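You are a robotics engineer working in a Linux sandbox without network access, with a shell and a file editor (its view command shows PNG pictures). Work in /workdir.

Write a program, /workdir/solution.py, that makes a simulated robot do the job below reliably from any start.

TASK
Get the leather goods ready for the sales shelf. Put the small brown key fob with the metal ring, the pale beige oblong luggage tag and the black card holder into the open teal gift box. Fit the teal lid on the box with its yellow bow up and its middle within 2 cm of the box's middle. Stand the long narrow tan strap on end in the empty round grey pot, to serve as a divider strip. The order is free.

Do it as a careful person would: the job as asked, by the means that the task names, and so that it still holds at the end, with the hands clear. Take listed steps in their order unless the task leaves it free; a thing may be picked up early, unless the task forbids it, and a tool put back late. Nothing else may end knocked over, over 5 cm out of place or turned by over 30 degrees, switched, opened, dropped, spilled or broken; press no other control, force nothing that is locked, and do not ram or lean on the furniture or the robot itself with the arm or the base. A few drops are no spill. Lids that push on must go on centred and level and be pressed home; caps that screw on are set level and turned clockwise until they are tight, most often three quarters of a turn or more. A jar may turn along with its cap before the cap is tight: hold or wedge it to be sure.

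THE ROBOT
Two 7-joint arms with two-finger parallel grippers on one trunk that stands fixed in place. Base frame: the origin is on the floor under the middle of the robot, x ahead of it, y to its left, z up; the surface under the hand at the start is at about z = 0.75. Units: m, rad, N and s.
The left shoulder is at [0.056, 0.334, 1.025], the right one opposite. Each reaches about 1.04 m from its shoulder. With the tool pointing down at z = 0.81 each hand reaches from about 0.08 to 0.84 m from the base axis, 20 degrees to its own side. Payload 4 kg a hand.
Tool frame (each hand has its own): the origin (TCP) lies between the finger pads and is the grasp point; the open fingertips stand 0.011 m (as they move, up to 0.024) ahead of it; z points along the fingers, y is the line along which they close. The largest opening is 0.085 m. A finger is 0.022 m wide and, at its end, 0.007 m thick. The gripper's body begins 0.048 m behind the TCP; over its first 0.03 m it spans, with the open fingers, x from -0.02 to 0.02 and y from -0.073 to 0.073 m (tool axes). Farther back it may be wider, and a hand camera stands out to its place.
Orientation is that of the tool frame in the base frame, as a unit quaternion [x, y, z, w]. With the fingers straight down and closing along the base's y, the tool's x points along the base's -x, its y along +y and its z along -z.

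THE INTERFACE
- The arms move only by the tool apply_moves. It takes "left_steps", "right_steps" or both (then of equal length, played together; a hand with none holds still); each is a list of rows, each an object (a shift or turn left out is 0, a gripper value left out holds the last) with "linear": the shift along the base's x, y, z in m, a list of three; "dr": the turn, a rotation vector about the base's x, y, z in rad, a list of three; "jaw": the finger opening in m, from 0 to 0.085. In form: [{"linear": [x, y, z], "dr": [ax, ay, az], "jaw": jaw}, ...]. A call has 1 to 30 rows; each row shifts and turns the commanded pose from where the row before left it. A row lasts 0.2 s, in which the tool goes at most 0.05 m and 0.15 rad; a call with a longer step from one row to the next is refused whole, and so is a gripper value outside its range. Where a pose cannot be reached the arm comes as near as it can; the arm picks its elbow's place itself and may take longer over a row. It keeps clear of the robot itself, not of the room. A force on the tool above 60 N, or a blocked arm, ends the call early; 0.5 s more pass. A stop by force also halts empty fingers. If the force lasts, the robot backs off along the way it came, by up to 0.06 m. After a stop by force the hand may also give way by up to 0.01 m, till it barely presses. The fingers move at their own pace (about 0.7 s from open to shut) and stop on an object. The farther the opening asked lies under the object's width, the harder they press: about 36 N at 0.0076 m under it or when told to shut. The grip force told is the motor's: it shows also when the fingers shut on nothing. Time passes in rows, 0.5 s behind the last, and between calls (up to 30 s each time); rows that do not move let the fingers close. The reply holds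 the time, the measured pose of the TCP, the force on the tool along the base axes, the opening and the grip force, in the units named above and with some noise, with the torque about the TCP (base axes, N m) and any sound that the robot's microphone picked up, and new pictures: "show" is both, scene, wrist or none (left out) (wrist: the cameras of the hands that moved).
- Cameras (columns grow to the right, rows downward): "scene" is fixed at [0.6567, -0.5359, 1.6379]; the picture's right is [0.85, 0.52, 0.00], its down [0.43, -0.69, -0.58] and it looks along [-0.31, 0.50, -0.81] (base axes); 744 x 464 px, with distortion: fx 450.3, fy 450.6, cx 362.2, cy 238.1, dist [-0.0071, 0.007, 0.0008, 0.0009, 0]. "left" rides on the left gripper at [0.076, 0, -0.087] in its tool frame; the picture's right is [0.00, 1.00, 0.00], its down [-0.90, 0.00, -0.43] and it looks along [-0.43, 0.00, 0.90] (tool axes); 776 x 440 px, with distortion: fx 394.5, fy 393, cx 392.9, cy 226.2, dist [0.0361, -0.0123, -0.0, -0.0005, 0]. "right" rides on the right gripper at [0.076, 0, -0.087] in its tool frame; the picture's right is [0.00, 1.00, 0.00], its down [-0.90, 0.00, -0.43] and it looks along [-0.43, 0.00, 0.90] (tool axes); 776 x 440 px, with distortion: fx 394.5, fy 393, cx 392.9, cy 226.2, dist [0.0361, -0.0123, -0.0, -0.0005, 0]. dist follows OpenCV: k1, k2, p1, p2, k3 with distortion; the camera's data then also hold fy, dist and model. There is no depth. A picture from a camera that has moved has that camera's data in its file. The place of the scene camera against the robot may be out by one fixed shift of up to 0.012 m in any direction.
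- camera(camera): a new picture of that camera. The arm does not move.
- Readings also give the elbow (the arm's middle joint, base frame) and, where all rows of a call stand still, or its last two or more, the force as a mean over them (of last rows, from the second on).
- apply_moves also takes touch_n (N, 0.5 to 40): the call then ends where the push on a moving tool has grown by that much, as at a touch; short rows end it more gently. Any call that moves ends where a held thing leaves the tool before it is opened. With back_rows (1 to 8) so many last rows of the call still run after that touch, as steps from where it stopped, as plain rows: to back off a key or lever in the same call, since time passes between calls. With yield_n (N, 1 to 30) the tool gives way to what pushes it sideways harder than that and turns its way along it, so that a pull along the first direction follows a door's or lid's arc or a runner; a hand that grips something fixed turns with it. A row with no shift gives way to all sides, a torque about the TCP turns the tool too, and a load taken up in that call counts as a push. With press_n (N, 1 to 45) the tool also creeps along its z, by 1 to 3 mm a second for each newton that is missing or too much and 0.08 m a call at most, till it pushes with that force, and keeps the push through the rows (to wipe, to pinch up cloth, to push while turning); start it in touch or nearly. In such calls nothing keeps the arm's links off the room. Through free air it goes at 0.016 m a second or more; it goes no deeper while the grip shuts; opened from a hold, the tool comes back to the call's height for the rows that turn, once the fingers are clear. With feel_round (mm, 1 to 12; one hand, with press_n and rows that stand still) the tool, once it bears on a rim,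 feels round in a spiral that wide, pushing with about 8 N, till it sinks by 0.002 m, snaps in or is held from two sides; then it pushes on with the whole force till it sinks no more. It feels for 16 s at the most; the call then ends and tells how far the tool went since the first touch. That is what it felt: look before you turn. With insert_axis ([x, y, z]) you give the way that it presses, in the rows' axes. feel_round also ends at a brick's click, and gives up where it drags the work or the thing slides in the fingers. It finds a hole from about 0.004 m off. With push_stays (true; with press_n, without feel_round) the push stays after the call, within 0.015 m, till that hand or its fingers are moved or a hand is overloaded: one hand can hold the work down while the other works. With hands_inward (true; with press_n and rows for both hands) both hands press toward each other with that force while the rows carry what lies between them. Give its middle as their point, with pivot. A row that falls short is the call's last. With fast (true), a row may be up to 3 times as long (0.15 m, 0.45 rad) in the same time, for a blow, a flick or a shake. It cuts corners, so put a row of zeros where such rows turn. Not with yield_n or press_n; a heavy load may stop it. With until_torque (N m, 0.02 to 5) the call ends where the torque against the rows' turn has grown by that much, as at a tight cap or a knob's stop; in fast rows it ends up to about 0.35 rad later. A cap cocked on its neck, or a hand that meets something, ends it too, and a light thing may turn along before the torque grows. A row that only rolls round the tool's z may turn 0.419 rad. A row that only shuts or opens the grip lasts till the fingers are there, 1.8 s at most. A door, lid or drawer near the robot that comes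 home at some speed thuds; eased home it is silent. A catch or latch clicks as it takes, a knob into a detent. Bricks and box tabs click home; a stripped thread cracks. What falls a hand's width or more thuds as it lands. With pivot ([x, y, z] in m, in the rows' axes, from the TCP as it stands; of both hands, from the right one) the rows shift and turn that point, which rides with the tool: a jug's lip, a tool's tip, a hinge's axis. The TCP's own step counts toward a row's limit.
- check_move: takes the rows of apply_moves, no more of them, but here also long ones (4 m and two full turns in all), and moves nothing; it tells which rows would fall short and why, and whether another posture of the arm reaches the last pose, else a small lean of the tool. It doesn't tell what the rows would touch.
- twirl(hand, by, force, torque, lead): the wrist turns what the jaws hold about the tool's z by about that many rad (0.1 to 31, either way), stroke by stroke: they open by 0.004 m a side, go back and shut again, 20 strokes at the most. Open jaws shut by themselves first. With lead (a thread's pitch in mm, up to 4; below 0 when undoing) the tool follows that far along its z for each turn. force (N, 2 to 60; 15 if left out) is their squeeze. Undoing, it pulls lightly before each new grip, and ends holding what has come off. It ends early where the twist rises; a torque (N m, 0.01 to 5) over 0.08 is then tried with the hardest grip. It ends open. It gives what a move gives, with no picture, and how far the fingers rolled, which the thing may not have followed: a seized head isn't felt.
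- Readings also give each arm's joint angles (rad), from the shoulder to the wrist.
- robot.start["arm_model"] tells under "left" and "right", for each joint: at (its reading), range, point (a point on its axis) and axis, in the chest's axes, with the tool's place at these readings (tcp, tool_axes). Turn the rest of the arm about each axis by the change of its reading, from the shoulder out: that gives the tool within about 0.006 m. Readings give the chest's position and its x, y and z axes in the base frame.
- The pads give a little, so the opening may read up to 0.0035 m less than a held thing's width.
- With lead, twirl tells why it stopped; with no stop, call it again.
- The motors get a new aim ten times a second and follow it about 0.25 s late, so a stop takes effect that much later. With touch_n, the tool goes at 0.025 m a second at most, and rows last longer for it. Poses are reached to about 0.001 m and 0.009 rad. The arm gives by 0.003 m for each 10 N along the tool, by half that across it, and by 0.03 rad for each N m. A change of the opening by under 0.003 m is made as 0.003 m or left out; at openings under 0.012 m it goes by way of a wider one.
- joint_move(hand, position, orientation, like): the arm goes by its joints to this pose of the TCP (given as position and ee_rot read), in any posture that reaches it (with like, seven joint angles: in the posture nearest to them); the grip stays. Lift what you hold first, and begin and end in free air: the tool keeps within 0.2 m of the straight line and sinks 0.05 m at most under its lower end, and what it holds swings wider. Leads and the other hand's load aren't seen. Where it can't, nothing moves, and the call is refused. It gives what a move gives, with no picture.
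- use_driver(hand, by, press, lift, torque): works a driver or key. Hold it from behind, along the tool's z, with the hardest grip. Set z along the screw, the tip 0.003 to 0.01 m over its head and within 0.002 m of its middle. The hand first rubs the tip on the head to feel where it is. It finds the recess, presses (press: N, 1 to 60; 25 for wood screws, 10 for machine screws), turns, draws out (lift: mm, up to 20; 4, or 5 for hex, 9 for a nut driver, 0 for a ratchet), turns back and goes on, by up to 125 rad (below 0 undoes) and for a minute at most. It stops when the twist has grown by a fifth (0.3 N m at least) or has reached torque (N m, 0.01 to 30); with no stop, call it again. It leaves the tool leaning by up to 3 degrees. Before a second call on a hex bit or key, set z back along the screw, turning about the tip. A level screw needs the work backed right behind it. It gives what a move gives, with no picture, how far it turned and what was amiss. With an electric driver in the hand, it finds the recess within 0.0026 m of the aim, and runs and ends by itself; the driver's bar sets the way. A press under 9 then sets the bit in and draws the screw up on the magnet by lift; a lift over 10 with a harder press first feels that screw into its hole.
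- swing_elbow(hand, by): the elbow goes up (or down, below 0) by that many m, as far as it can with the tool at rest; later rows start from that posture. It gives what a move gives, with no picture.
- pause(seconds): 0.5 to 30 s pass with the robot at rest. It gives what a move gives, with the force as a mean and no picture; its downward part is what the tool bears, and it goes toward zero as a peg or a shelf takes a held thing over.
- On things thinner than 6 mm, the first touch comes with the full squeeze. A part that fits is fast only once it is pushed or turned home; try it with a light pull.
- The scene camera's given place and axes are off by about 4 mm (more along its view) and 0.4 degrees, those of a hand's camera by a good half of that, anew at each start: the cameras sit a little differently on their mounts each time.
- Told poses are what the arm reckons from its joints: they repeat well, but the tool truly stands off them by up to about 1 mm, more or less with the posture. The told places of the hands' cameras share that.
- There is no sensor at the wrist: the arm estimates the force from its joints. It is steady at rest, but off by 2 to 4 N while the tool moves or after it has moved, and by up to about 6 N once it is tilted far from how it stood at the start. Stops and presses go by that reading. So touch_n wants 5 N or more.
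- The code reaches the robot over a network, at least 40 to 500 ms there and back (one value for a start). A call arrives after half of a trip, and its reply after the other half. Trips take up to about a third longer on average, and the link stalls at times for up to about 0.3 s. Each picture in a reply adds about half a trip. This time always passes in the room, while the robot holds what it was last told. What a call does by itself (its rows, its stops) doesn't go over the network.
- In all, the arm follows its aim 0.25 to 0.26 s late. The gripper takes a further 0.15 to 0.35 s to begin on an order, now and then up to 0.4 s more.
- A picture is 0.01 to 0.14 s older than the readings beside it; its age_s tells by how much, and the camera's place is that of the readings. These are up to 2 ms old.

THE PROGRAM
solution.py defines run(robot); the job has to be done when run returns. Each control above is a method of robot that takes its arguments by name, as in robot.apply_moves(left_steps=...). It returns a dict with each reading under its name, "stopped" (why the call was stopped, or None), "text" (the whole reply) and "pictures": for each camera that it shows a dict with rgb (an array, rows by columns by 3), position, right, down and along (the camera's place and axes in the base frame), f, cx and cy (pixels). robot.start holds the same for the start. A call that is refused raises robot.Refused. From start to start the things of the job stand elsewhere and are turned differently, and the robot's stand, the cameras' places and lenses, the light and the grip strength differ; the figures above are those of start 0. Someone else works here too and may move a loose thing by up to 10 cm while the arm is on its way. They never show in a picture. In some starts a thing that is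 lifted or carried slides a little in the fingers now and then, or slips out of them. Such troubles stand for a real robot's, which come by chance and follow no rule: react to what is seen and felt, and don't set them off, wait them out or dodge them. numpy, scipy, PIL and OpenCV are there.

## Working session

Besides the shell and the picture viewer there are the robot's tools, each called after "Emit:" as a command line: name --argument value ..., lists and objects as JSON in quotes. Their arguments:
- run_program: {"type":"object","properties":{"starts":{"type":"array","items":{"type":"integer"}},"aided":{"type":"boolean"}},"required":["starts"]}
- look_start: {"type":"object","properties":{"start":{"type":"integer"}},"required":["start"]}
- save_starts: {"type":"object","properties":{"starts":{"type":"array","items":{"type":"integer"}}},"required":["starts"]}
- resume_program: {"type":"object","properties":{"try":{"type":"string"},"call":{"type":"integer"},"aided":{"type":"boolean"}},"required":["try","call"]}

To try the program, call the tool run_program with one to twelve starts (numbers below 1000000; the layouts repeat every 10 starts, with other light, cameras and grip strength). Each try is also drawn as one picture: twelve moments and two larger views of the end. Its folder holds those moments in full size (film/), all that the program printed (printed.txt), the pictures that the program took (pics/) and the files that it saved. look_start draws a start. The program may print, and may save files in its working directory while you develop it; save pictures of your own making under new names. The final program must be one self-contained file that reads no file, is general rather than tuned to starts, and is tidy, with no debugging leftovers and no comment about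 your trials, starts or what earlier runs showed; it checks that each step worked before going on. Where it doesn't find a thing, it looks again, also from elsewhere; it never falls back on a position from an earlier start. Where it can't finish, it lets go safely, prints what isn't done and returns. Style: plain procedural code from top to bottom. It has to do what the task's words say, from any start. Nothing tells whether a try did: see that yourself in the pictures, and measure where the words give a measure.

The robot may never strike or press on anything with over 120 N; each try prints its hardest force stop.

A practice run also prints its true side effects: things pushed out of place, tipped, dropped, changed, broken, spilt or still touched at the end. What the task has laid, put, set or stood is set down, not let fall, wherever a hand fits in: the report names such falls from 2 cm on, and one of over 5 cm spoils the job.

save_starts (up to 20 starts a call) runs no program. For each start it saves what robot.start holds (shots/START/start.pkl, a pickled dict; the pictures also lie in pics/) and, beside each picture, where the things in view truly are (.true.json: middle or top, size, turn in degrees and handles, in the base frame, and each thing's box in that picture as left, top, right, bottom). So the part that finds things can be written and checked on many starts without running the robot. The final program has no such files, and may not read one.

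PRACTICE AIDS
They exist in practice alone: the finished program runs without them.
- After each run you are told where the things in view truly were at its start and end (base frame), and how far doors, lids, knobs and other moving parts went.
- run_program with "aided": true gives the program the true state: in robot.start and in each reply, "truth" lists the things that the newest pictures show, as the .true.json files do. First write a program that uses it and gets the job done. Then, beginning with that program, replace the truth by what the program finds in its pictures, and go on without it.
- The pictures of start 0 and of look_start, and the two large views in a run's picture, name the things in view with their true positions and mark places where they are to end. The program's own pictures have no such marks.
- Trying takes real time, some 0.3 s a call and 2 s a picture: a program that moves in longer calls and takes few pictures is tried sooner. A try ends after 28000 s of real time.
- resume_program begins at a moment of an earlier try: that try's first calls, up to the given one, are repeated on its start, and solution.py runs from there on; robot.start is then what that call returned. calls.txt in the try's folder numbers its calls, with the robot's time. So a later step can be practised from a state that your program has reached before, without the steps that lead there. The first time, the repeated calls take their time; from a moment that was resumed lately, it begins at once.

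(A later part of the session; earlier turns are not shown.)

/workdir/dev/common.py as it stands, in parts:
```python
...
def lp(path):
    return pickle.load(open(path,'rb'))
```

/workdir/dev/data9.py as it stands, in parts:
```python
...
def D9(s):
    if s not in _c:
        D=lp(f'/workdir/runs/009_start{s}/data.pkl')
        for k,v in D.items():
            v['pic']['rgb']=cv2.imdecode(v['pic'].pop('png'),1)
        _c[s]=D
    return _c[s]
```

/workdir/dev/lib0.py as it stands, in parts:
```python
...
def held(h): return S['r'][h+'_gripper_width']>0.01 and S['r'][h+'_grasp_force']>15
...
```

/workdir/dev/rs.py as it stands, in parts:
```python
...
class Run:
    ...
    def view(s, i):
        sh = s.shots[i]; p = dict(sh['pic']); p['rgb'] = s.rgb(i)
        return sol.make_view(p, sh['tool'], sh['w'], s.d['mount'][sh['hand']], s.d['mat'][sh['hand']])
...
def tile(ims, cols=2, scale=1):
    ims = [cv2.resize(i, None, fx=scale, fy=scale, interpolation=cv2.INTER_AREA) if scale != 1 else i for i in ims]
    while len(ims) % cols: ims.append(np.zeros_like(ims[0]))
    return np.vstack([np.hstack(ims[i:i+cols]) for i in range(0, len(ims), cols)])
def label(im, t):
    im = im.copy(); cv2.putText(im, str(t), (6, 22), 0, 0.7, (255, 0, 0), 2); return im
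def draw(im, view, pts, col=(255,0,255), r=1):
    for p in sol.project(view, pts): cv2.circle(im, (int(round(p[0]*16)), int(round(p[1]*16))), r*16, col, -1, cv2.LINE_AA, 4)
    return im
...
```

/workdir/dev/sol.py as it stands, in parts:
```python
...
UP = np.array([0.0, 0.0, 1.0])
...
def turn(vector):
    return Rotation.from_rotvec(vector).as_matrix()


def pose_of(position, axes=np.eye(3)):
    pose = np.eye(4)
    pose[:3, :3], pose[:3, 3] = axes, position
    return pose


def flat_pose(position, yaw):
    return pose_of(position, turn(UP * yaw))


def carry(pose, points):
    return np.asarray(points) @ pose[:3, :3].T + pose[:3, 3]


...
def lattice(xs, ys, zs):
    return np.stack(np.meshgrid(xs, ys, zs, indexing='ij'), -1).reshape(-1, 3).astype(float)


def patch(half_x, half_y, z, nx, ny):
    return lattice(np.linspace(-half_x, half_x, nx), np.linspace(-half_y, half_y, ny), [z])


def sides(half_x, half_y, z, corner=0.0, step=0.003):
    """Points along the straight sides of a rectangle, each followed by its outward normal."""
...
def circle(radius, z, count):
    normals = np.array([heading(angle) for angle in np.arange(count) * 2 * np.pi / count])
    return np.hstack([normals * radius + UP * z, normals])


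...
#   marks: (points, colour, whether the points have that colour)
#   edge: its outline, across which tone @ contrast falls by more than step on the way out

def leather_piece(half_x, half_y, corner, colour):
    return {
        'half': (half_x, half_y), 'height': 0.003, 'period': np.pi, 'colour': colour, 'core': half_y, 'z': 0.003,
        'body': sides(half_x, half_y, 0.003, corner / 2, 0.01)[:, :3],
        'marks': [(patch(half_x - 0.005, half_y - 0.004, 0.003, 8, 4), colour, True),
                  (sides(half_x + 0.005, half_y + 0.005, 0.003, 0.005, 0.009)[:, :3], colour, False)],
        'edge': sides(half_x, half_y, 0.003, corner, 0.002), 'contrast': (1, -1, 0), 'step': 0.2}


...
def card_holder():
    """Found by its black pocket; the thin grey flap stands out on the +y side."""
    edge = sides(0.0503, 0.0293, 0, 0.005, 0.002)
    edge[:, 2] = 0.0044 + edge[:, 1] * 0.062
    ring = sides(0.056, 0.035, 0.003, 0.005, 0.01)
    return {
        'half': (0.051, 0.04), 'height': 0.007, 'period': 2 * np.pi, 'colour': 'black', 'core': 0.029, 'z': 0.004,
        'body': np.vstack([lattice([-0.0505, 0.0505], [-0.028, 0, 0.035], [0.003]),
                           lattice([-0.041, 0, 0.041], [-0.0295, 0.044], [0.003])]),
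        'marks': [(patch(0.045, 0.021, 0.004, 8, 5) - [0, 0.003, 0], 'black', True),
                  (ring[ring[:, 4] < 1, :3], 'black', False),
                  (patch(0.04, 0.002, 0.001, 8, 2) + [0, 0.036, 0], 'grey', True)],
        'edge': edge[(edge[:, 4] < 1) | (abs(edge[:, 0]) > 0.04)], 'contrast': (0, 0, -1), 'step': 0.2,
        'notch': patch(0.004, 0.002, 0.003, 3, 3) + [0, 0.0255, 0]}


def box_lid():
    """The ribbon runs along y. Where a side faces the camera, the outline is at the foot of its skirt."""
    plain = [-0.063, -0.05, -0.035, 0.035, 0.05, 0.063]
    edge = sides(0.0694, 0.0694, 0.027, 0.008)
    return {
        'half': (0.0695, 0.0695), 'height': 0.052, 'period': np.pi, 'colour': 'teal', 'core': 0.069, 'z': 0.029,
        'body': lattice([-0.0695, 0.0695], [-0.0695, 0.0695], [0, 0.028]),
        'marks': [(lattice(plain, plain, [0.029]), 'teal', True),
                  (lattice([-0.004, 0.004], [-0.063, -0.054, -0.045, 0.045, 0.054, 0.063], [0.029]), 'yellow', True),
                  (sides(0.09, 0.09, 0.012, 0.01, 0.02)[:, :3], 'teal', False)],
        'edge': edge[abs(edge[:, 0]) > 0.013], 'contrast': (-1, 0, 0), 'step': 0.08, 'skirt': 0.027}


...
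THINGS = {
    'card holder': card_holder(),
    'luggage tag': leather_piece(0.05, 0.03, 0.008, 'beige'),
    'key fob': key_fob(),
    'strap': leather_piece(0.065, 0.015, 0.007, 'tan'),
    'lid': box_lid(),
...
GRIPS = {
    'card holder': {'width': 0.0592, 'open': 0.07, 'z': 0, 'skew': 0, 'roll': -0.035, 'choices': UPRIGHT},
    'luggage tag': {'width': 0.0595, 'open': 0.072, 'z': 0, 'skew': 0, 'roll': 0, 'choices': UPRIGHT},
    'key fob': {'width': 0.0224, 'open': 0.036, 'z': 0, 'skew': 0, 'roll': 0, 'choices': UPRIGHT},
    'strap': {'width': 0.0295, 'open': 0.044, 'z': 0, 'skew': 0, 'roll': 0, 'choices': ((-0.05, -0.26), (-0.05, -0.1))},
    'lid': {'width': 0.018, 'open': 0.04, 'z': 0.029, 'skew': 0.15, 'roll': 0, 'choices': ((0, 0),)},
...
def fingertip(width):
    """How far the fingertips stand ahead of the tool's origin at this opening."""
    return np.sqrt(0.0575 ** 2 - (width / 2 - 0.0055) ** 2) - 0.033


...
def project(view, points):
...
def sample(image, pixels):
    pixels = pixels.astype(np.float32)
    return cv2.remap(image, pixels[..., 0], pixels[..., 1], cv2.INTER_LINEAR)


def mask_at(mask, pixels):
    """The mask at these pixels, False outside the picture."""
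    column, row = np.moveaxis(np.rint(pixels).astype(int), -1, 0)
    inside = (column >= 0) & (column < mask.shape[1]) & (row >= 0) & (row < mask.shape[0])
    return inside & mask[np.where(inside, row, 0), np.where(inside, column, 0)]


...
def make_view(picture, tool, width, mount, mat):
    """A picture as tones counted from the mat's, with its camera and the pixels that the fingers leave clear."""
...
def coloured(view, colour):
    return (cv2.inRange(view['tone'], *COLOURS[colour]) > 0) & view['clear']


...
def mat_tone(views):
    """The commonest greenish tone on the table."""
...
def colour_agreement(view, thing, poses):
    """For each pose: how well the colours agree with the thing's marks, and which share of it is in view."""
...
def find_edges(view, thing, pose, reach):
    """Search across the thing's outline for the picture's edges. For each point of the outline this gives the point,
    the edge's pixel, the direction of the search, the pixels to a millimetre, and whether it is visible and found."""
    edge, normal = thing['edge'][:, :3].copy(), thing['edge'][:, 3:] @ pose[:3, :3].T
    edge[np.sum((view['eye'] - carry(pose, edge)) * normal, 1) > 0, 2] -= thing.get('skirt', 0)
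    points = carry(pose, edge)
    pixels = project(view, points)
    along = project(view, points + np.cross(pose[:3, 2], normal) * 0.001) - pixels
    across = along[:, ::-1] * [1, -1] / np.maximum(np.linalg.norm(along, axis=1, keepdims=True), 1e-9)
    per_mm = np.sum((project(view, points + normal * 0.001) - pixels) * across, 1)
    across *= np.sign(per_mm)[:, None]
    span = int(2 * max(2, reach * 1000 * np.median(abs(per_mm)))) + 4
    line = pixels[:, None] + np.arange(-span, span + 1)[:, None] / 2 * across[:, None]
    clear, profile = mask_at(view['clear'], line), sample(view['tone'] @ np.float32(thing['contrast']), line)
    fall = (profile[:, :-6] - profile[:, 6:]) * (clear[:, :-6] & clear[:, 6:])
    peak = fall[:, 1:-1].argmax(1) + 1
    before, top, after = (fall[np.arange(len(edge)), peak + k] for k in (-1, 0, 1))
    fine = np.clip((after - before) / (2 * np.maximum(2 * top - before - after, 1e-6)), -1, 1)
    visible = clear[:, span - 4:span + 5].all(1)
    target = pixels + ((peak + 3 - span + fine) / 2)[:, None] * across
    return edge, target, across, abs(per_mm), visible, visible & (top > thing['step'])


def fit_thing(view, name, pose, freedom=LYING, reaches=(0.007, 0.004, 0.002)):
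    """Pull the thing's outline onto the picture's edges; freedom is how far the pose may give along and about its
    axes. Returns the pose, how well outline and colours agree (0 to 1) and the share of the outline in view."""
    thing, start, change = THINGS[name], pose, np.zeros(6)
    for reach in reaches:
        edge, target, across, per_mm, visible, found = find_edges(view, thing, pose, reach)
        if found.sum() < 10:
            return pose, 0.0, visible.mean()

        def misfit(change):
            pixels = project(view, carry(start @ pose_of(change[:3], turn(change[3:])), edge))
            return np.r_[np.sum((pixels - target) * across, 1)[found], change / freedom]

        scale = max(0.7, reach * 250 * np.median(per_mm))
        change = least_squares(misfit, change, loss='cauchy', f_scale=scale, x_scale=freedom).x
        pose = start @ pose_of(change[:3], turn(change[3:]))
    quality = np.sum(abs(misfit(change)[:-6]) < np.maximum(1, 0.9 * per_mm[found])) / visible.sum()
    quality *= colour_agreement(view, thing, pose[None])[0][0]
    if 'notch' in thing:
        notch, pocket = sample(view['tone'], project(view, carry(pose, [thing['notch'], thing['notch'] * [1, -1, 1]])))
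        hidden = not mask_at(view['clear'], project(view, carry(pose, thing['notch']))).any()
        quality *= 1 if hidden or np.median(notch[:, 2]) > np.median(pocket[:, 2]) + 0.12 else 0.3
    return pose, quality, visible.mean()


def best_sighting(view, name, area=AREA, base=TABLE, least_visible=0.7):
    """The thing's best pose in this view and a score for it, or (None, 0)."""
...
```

```bash
cd /workdir/dev && cp sol.py sol_v1.py && python - <<'EOF'
s=open('sol.py').read()
def rep(a,b,n=1):
    global s
    assert s.count(a)==n,(a,s.count(a)); s=s.replace(a,b)
rep("""#   edge: its outline, across which tone @ contrast falls by more than step on the way out
""","""#   edge: its outline, across which tone @ contrast falls by more than step on the way out
#   foot: the height of the outline where a side faces the camera
""")
rep("""'edge': sides(half_x, half_y, 0.003, corner, 0.002), 'contrast': (1, -1, 0), 'step': 0.2}""","""'edge': sides(half_x, half_y, 0.0028, corner, 0.002), 'foot': 0.0002, 'contrast': (1, -1, 0), 'step': 0.2}""")
rep("""        'edge': edge[(edge[:, 4] < 1) | (abs(edge[:, 0]) > 0.04)], 'contrast': (0, 0, -1), 'step': 0.2,
        'notch': patch(0.004, 0.002, 0.003, 3, 3) + [0, 0.0255, 0]}""","""        'edge': edge[(edge[:, 4] < 1) | (abs(edge[:, 0]) > 0.04)], 'foot': 0.0005, 'contrast': (0, 0, -1), 'step': 0.2,
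        'mouth': lattice([0.024, 0.034], np.r_[-0.036:-0.015:0.004, 0.016:0.037:0.004], [0.003])[:, [1, 0, 2]]}""")
rep("""    \"\"\"The ribbon runs along y. Where a side faces the camera, the outline is at the foot of its skirt.\"\"\"""","""    \"\"\"The ribbon runs along y.\"\"\"""")
rep("""'contrast': (-1, 0, 0), 'step': 0.08, 'skirt': 0.027}""","""'foot': 0.0, 'contrast': (-1, 0, 0), 'step': 0.08}""")
rep("""    edge[np.sum((view['eye'] - carry(pose, edge)) * normal, 1) > 0, 2] -= thing.get('skirt', 0)
""","""    edge[np.sum((view['eye'] - carry(pose, edge)) * normal, 1) > 0, 2] = thing.get('foot', thing['z'])
""")
a=s.index("    if 'notch' in thing:"); b=s.index("    return pose, quality, visible.mean()\n\n\ndef best_sighting")
s=s[:a]+s[b:]
open('sol.py','w').write(s)
EOF
cat > t3.py <<'EOF'
from rs import *
import sol_v1
TN={'card holder':(0,-.0075,0),'luggage tag':(0,0,np.pi/2),'key fob':(.011,0,0),'strap':(0,0,np.pi/2),'lid':(0,0,0)}
cases=[('012_start5','card holder',10,11,12),('012_start5','luggage tag',31,32,33),('012_start5','key fob',41,42,43),('012_start2','card holder',10,11,12),('012_start2','luggage tag',14,15,16),('012_start2','key fob',18,19,20),('012_start2','strap',67,68,69),('012_start2','strap',70,71,72),('012_start2','lid',42,43,44)]
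R={}
for rn,name,a,b,c in cases:
    r=R.setdefault(rn,None) or Run(rn); R[rn]=r
    for M in (sol_v1,sol):
        p0=r.shots[b]['where'][name]; pa,qa,_=M.fit_thing(r.view(a),name,p0)
        tb=r.shots[b]['tool']; held=np.linalg.inv(tb)@pa
        pb,qb,vb=M.fit_thing(r.view(b),name,pa,reaches=(.005,.003,.0015)); hb=np.linalg.inv(tb)@pb
        h=held.copy(); h[1,3]=0; h[2,3]+= (fingertip(GRIPS[name]['width'])-fingertip(GRIPS[name]['open']))-.0005
        tc=r.shots[c]['tool']; pc,qc,vc=M.fit_thing(r.view(c),name,tc@h,reaches=(.005,.003,.0015)); hc=np.linalg.inv(tc)@pc
        T=r.shots[c]['T'].get(name); o=TN[name]; y=np.radians(T['yaw'])
        tp=np.array(T['centre'])+turn(UP*y)@[o[0],o[1],0]; ht=(np.linalg.inv(tc)@np.r_[tp,1])[:3]
        print('%-12s'%name,M.__name__[-2:],'over',(held[:2,3]*1e3).round(1),'%.2f'%qa,'touch',(hb[:2,3]*1e3).round(1),'%.2f'%qb,'hand',(hc[:2,3]*1e3).round(1),'%.2f %.2f'%(qc,vc),'true',(ht[:2]*1e3).round(1))
EOF
python t3.py
```

```text
card holder  v1 over [-1.8  2.2] 1.00 touch [0.1 1.6] 0.83 hand [ 0.7 -0.4] 0.18 0.86 true [-2.3  0.3]
card holder  ol over [-2.1  2.2] 1.00 touch [-0.9  1.6] 0.78 hand [-0.3 -0.4] 0.59 0.86 true [-2.3  0.3]
luggage tag  v1 over [ 0.  -1.8] 1.00 touch [ 1.1 -1.6] 0.72 hand [ 1.7 -0.2] 0.97 0.75 true [-0.  -0.8]
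luggage tag  ol over [-0.1 -1.8] 1.00 touch [-0.  -1.6] 0.89 hand [ 0.5 -0.2] 0.88 0.76 true [-0.  -0.8]
key fob      v1 over [-2.6  1.6] 0.88 touch [-2.   1.5] 0.86 hand [0.3 0.6] 0.80 0.35 true [-1.9  1.1]
key fob      ol over [-2.9  1.7] 0.86 touch [-2.4  1.5] 0.82 hand [-0.8 -0.5] 0.64 0.33 true [-1.9  1.1]
card holder  v1 over [ 2.2 -2. ] 1.00 touch [ 2.8 -1. ] 0.68 hand [1.4 1.2] 0.60 0.87 true [0.4 0.8]
card holder  ol over [ 2. -2.] 1.00 touch [ 1.9 -1. ] 0.65 hand [0.5 1.2] 0.57 0.88 true [0.4 0.8]
luggage tag  v1 over [ 1.8 -0.3] 0.94 touch [ 2.6 -0.9] 1.00 hand [4.3 0.4] 1.00 0.77 true [ 3.5 -0.1]
luggage tag  ol over [ 1.7 -0.3] 0.94 touch [ 1.8 -0.8] 1.00 hand [3.8 0.4] 1.00 0.77 true [ 3.5 -0.1]
key fob      v1 over [-1.3 -2.3] 0.88 touch [-0.4 -2.3] 0.82 hand [-0.4  1.5] 0.78 0.39 true [-0.2 -0.4]
key fob      ol over [-1.7 -2.3] 0.82 touch [-1.5 -2.4] 0.82 hand [-1.5  1.5] 0.61 0.39 true [-0.2 -0.4]
strap        v1 over [-48.8  -1.3] 1.00 touch [-45.8  -1.1] 0.99 hand [-49.2  -0.1] 0.61 0.67 true [-49.3  -1.2]
strap        ol over [-48.9  -1.3] 1.00 touch [-48.5  -1.1] 1.00 hand [-52.  -0.] 0.61 0.69 true [-49.3  -1.2]
strap        v1 over [-48.6  -1.7] 1.00 touch [-46.   -1.4] 0.98 hand [-49.1   0.3] 0.59 0.68 true [-49.4  -0.6]
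strap        ol over [-48.7  -1.7] 1.00 touch [-48.7  -1.4] 0.99 hand [-51.9   0.3] 0.61 0.68 true [-49.4  -0.6]
lid          v1 over [ 2.8 -0.6] 0.99 touch [ 2.5 -0.4] 0.91 hand [2. 1.] 0.80 0.65 true [2.9 0.5]
lid          ol over [ 2.8 -0.6] 0.99 touch [ 2.5 -0.4] 0.91 hand [2. 1.] 0.80 0.65 true [2.9 0.5]
```

```bash
cd /workdir/dev && cat >> t3.py <<'EOF'
ims=[]
for rn,name,a,b,c in [cases[i] for i in (0,3,2,5,6,1)]:
    r=R[rn]; pa,_,_=fit_thing(r.view(b),name,r.shots[b]['where'][name]); h=np.linalg.inv(r.shots[b]['tool'])@pa; h[1,3]=0; h[2,3]+=(fingertip(GRIPS[name]['width'])-fingertip(GRIPS[name]['open']))-.0005
    v=r.view(c); pc,q,vis=fit_thing(v,name,v['tool']@h,reaches=(.005,.003,.0015))
    e,t,ac,pm,vi,fo=find_edges(v,THINGS[name],pc,.0015)
    im=cv2.resize((255*(r.rgb(c)/255.)**.6).astype(np.uint8),None,fx=1,fy=1); draw(im,v,carry(pc,e)[vi&fo],(0,255,0)); draw(im,v,carry(pc,e)[vi&~fo],(255,0,0))
    for p in t[fo]: cv2.circle(im,tuple(int(x) for x in np.rint(p)),1,(255,0,255),-1)
    ims.append(label(im[100:,130:650],'%d q%.2f c%.2f'%(c,q,colour_agreement(v,THINGS[name],pc[None])[0][0])))
sv('s',tile(ims,3))
EOF
python t3.py >/dev/null
```

```text
(no output)
```

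View /workdir/view/s.png

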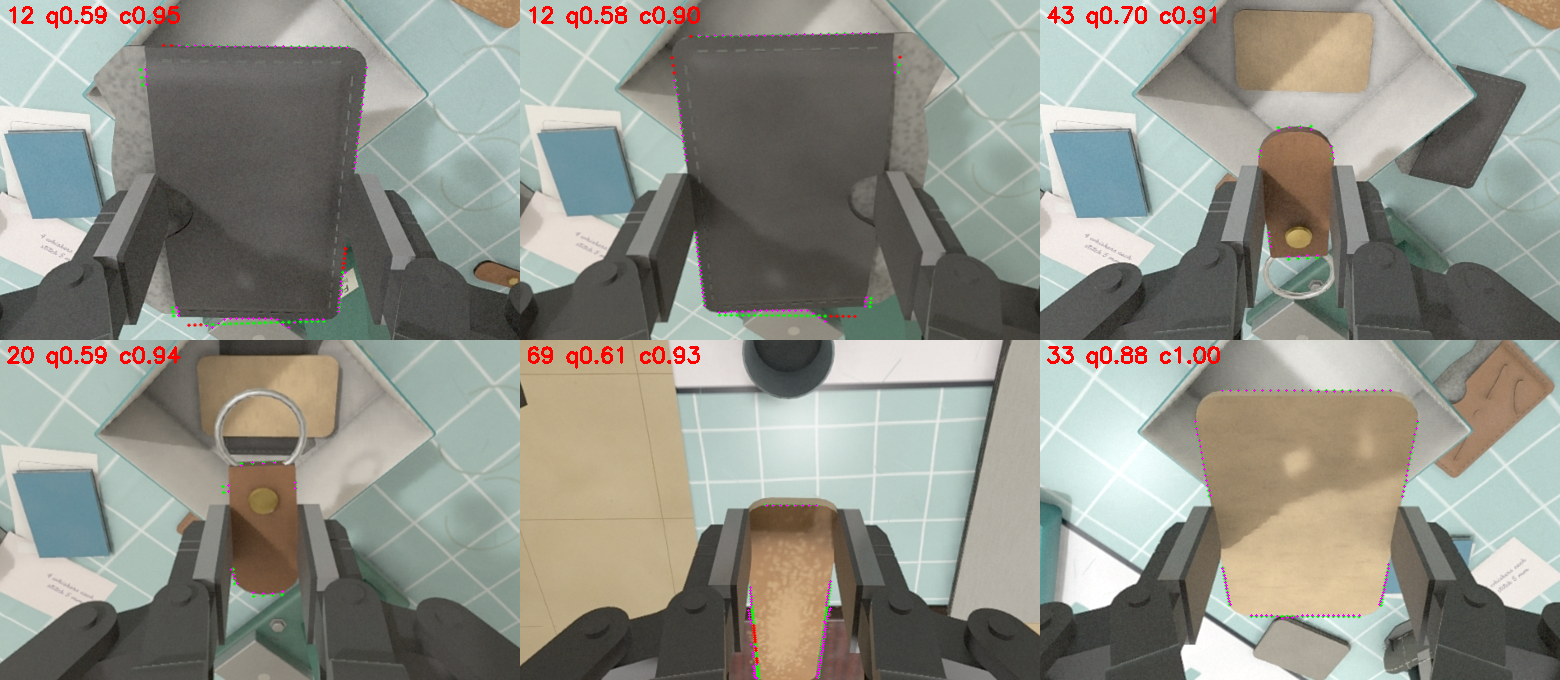

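```bash
cd /workdir/dev && cat data9.py && sed -n 1,40p t_find.py
```

```text
from common import *
_c={}
def D9(s):
    if s not in _c:
        D=lp(f'/workdir/runs/009_start{s}/data.pkl')
        for k,v in D.items():
            v['pic']['rgb']=cv2.imdecode(v['pic'].pop('png'),1)
        _c[s]=D
    return _c[s]
from data9 import *
import p1_see as S, time, sys
cal=lp('cal.pkl')
TN={'key fob':'leather key fob','luggage tag':'leather luggage tag','strap':'leather strap','card holder':'plain card holder','lid':'box lid','box':'gift box','pot':'brush pot'}
def tpose(n,t):
    y=np.radians(t['yaw']); p=S.flat_pose(t['centre'][0],t['centre'][1],.75,y)
    off={'key fob':S.flat_pose(.011,0,0,0),'card holder':S.flat_pose(0,-.0075,0,0),'luggage tag':S.flat_pose(0,0,0,np.pi/2),'strap':S.flat_pose(0,0,0,np.pi/2)}
    return p@off.get(n,np.eye(4))
def views(s):
    D=D9(s); V={}
    for h in ('left','right'):
        mk=lambda k,w: S.make_view(D[k]['pic'],S.pose_of(*D[k]['pose']),D[k]['w'],cal[s,h][1],w)
        w=S.mat_tone([mk(k+'_'+h,np.zeros(3)) for k in 'AB'])
        for k in D:
            if k.endswith(h): V[k]=mk(k,w)
    return V
def one(s):
    D=D9(s); V=views(s); out=[]
    for k,v in V.items():
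        if k[:2] in('D_','E_','F_','G_'): continue
        for n in S.THINGS:
            if k[1]!='_' and not k.startswith(TN[n]): continue
            if TN[n] not in D[k]['T']: continue
            tp=tpose(n,D[k]['T'][TN[n]]); th=S.THINGS[n]
            vis=S.pick_pixels(v['clear'],S.project(v,S.carry(tp,th['edge'][:,:3]))).mean()
            t=time.time(); f=S.sightings(v,n); t=time.time()-t
            out.append((s,k,n,vis,t,[(np.linalg.inv(tp)@p,p,a,b,c) for p,a,b,c in f]))
    return out
if __name__=='__main__':
    from multiprocessing import Pool
    R=sum(Pool(2).map(one,range(20,30)),[]); pickle.dump(R,open('find.pkl','wb'))
```

```bash
cd /workdir/dev && cat > d9v.py <<'EOF'
from rs import *
from data9 import D9, lp
cal=lp('/workdir/dev/cal.pkl')
TN={'key fob':'leather key fob','luggage tag':'leather luggage tag','strap':'leather strap','card holder':'plain card holder','lid':'box lid','box':'gift box','pot':'brush pot'}
def tpose(n,t):
    off={'key fob':flat_pose([.011,0,0],0),'card holder':flat_pose([0,-.0075,0],0),'luggage tag':flat_pose([0,0,0],np.pi/2),'strap':flat_pose([0,0,0],np.pi/2)}
    return flat_pose([*t['centre'][:2],.75],np.radians(t['yaw']))@off.get(n,np.eye(4))
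def views(s):
    D=D9(s); V={}
    for h in ('left','right'):
        mk=lambda k,w: make_view(D[k]['pic'],pose_of(*D[k]['pose']),D[k]['w'],cal[s,h][1],w)
        w=mat_tone([mk(k+'_'+h,np.zeros(3)) for k in 'AB'])
        for k in D:
            if k.endswith(h): V[k]=mk(k,w)
    return V
EOF
cat > t4.py <<'EOF'
from d9v import *
def L(v,p,pts): return sample(v['tone'],project(v,carry(p,pts))[None])[0][:,2]
def tests(v,p):
    xs=np.r_[-0.036:-0.015:0.004, 0.016:0.037:0.004]
    a,b,c=[L(v,p,lattice(xs,[y],[z])) for y,z in((.024,.006),(.035,.001),(.052,0))]
    n=L(v,p,patch(.004,.002,.003,3,3)+[0,.0255,0]); s=L(v,p,lattice([-.019,-.016,.016,.019],[.023,.026],[.006]))
    return np.median(b-a),np.median(c-b),np.median(n)-np.median(s)
out=[]
for s in range(20,30):
    D=D9(s)
    for k,v in views(s).items():
        t=D[k]['T'].get(TN['card holder'])
        if not t: continue
        p,q,vis=fit_thing(v,'card holder',tpose('card holder',t))
        if vis<.8 or q<.4: continue
        f,qf,_=fit_thing(v,'card holder',p@flat_pose([0,0,0],np.pi))
        out.append([q,*tests(v,p),qf,*tests(v,f)])
r=Run('012_start5')
for i in (15,16,18,20,22,23,26,29):
    v=r.view(i); p,q,vis=fit_thing(v,'card holder',flat_pose([.4928,.2399,.75] if i>15 else [.463,.2129,.75],np.radians(-149.6))); f,qf,_=fit_thing(v,'card holder',p@flat_pose([0,0,0],np.pi)); out.append([q,*tests(v,p),qf,*tests(v,f)])
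out=np.array(out); print(len(out)); print(np.percentile(out,[0,5,50,95,100],axis=0).round(2)); print(out[-8:].round(2)); print(out[out[:,4]>.4].round(2))
EOF
python t4.py
```

```text
99
[[ 0.84  0.29  0.    0.37  0.03  0.82 -0.06 -0.49]
 [ 0.89  0.48  0.45  0.44  0.03  0.96 -0.01 -0.27]
 [ 0.99  0.62  0.56  0.58  0.04  1.18  0.06  0.01]
 [ 1.    0.79  0.65  0.72  0.08  1.32  0.16  0.05]
 [ 1.    1.34  0.71  0.78  0.12  1.38  0.26  0.1 ]]
[[ 1.    0.46  0.43  0.44  0.04  1.3   0.04 -0.02]
 [ 1.    0.48  0.51  0.45  0.04  1.31  0.04  0.08]
 [ 0.99  0.47  0.5   0.51  0.03  1.3   0.04  0.01]
 [ 1.    0.5   0.51  0.44  0.03  1.31  0.04 -0.03]
 [ 1.    0.48  0.51  0.47  0.03  1.33  0.04  0.03]
 [ 1.    0.51  0.5   0.46  0.03  1.28  0.05  0.05]
 [ 1.    0.52  0.5   0.61  0.03  1.3   0.04  0.05]
 [ 0.99  0.49  0.63  0.48  0.03  1.27  0.05  0.04]]
[]
```

```bash
cd /workdir/dev && cat > t5.py <<'EOF'
from d9v import *
def shares(v,box):
    px=project(v,carry(box,patch(.057,.057,.097,50,50))); cl=mask_at(v['clear'],px)
    t=sample(v['tone'],px[None])[0][cl]
    return [cl.mean()]+[mask_at(coloured(v,c),px).sum()/max(1,cl.sum()) for c in ('black','beige','brown','tan')]+list(np.percentile(t[:,2],[1,10,50])) if cl.mean()>.7 else None
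out=[]
for s in range(20,30):
    D=D9(s)
    for k,v in views(s).items():
        t=D[k]['T'].get(TN['box'])
        if t and np.linalg.norm(v['eye'][:2]-t['centre'][:2])<.15:
            x=shares(v,tpose('box',t))
            if x: out.append(x)
out=np.array(out); print(len(out)); print(np.percentile(out,[0,50,90,100],axis=0).round(3))
for rn,ids in (('012_start2',(13,17)),('012_start5',(36,37,44))):
    r=Run(rn)
    for i in ids: print(rn,i,np.round(shares(r.view(i),r.shots[i]['where']['box']),3))
r=Run('012_start2'); a=[label(r.rgb(i),i) for i in (13,17)]; r=Run('012_start5'); sv('s',tile(a+[label(r.rgb(i),i) for i in (36,44)],2,.8))
EOF
python t5.py
```

```text
42
[[ 0.756  0.059  0.     0.     0.    -1.604 -1.056 -0.612]
 [ 1.     0.15   0.     0.     0.    -1.277 -0.806 -0.256]
 [ 1.     0.226  0.     0.     0.    -1.13  -0.701 -0.177]
 [ 1.     0.373  0.     0.     0.    -0.961 -0.609 -0.087]]
012_start2 13 [ 1.     0.311  0.     0.     0.    -1.794 -1.422 -0.3  ]
012_start2 17 [ 1.     0.317  0.221  0.     0.09  -1.965 -1.254 -0.495]
012_start5 36 [ 1.     0.139  0.227  0.     0.07  -1.163 -0.803 -0.284]
012_start5 37 [ 1.     0.166  0.228  0.     0.08  -1.265 -0.886 -0.367]
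012_start5 44 [ 0.978  0.093  0.172  0.033  0.085 -1.093 -0.797 -0.179]
```

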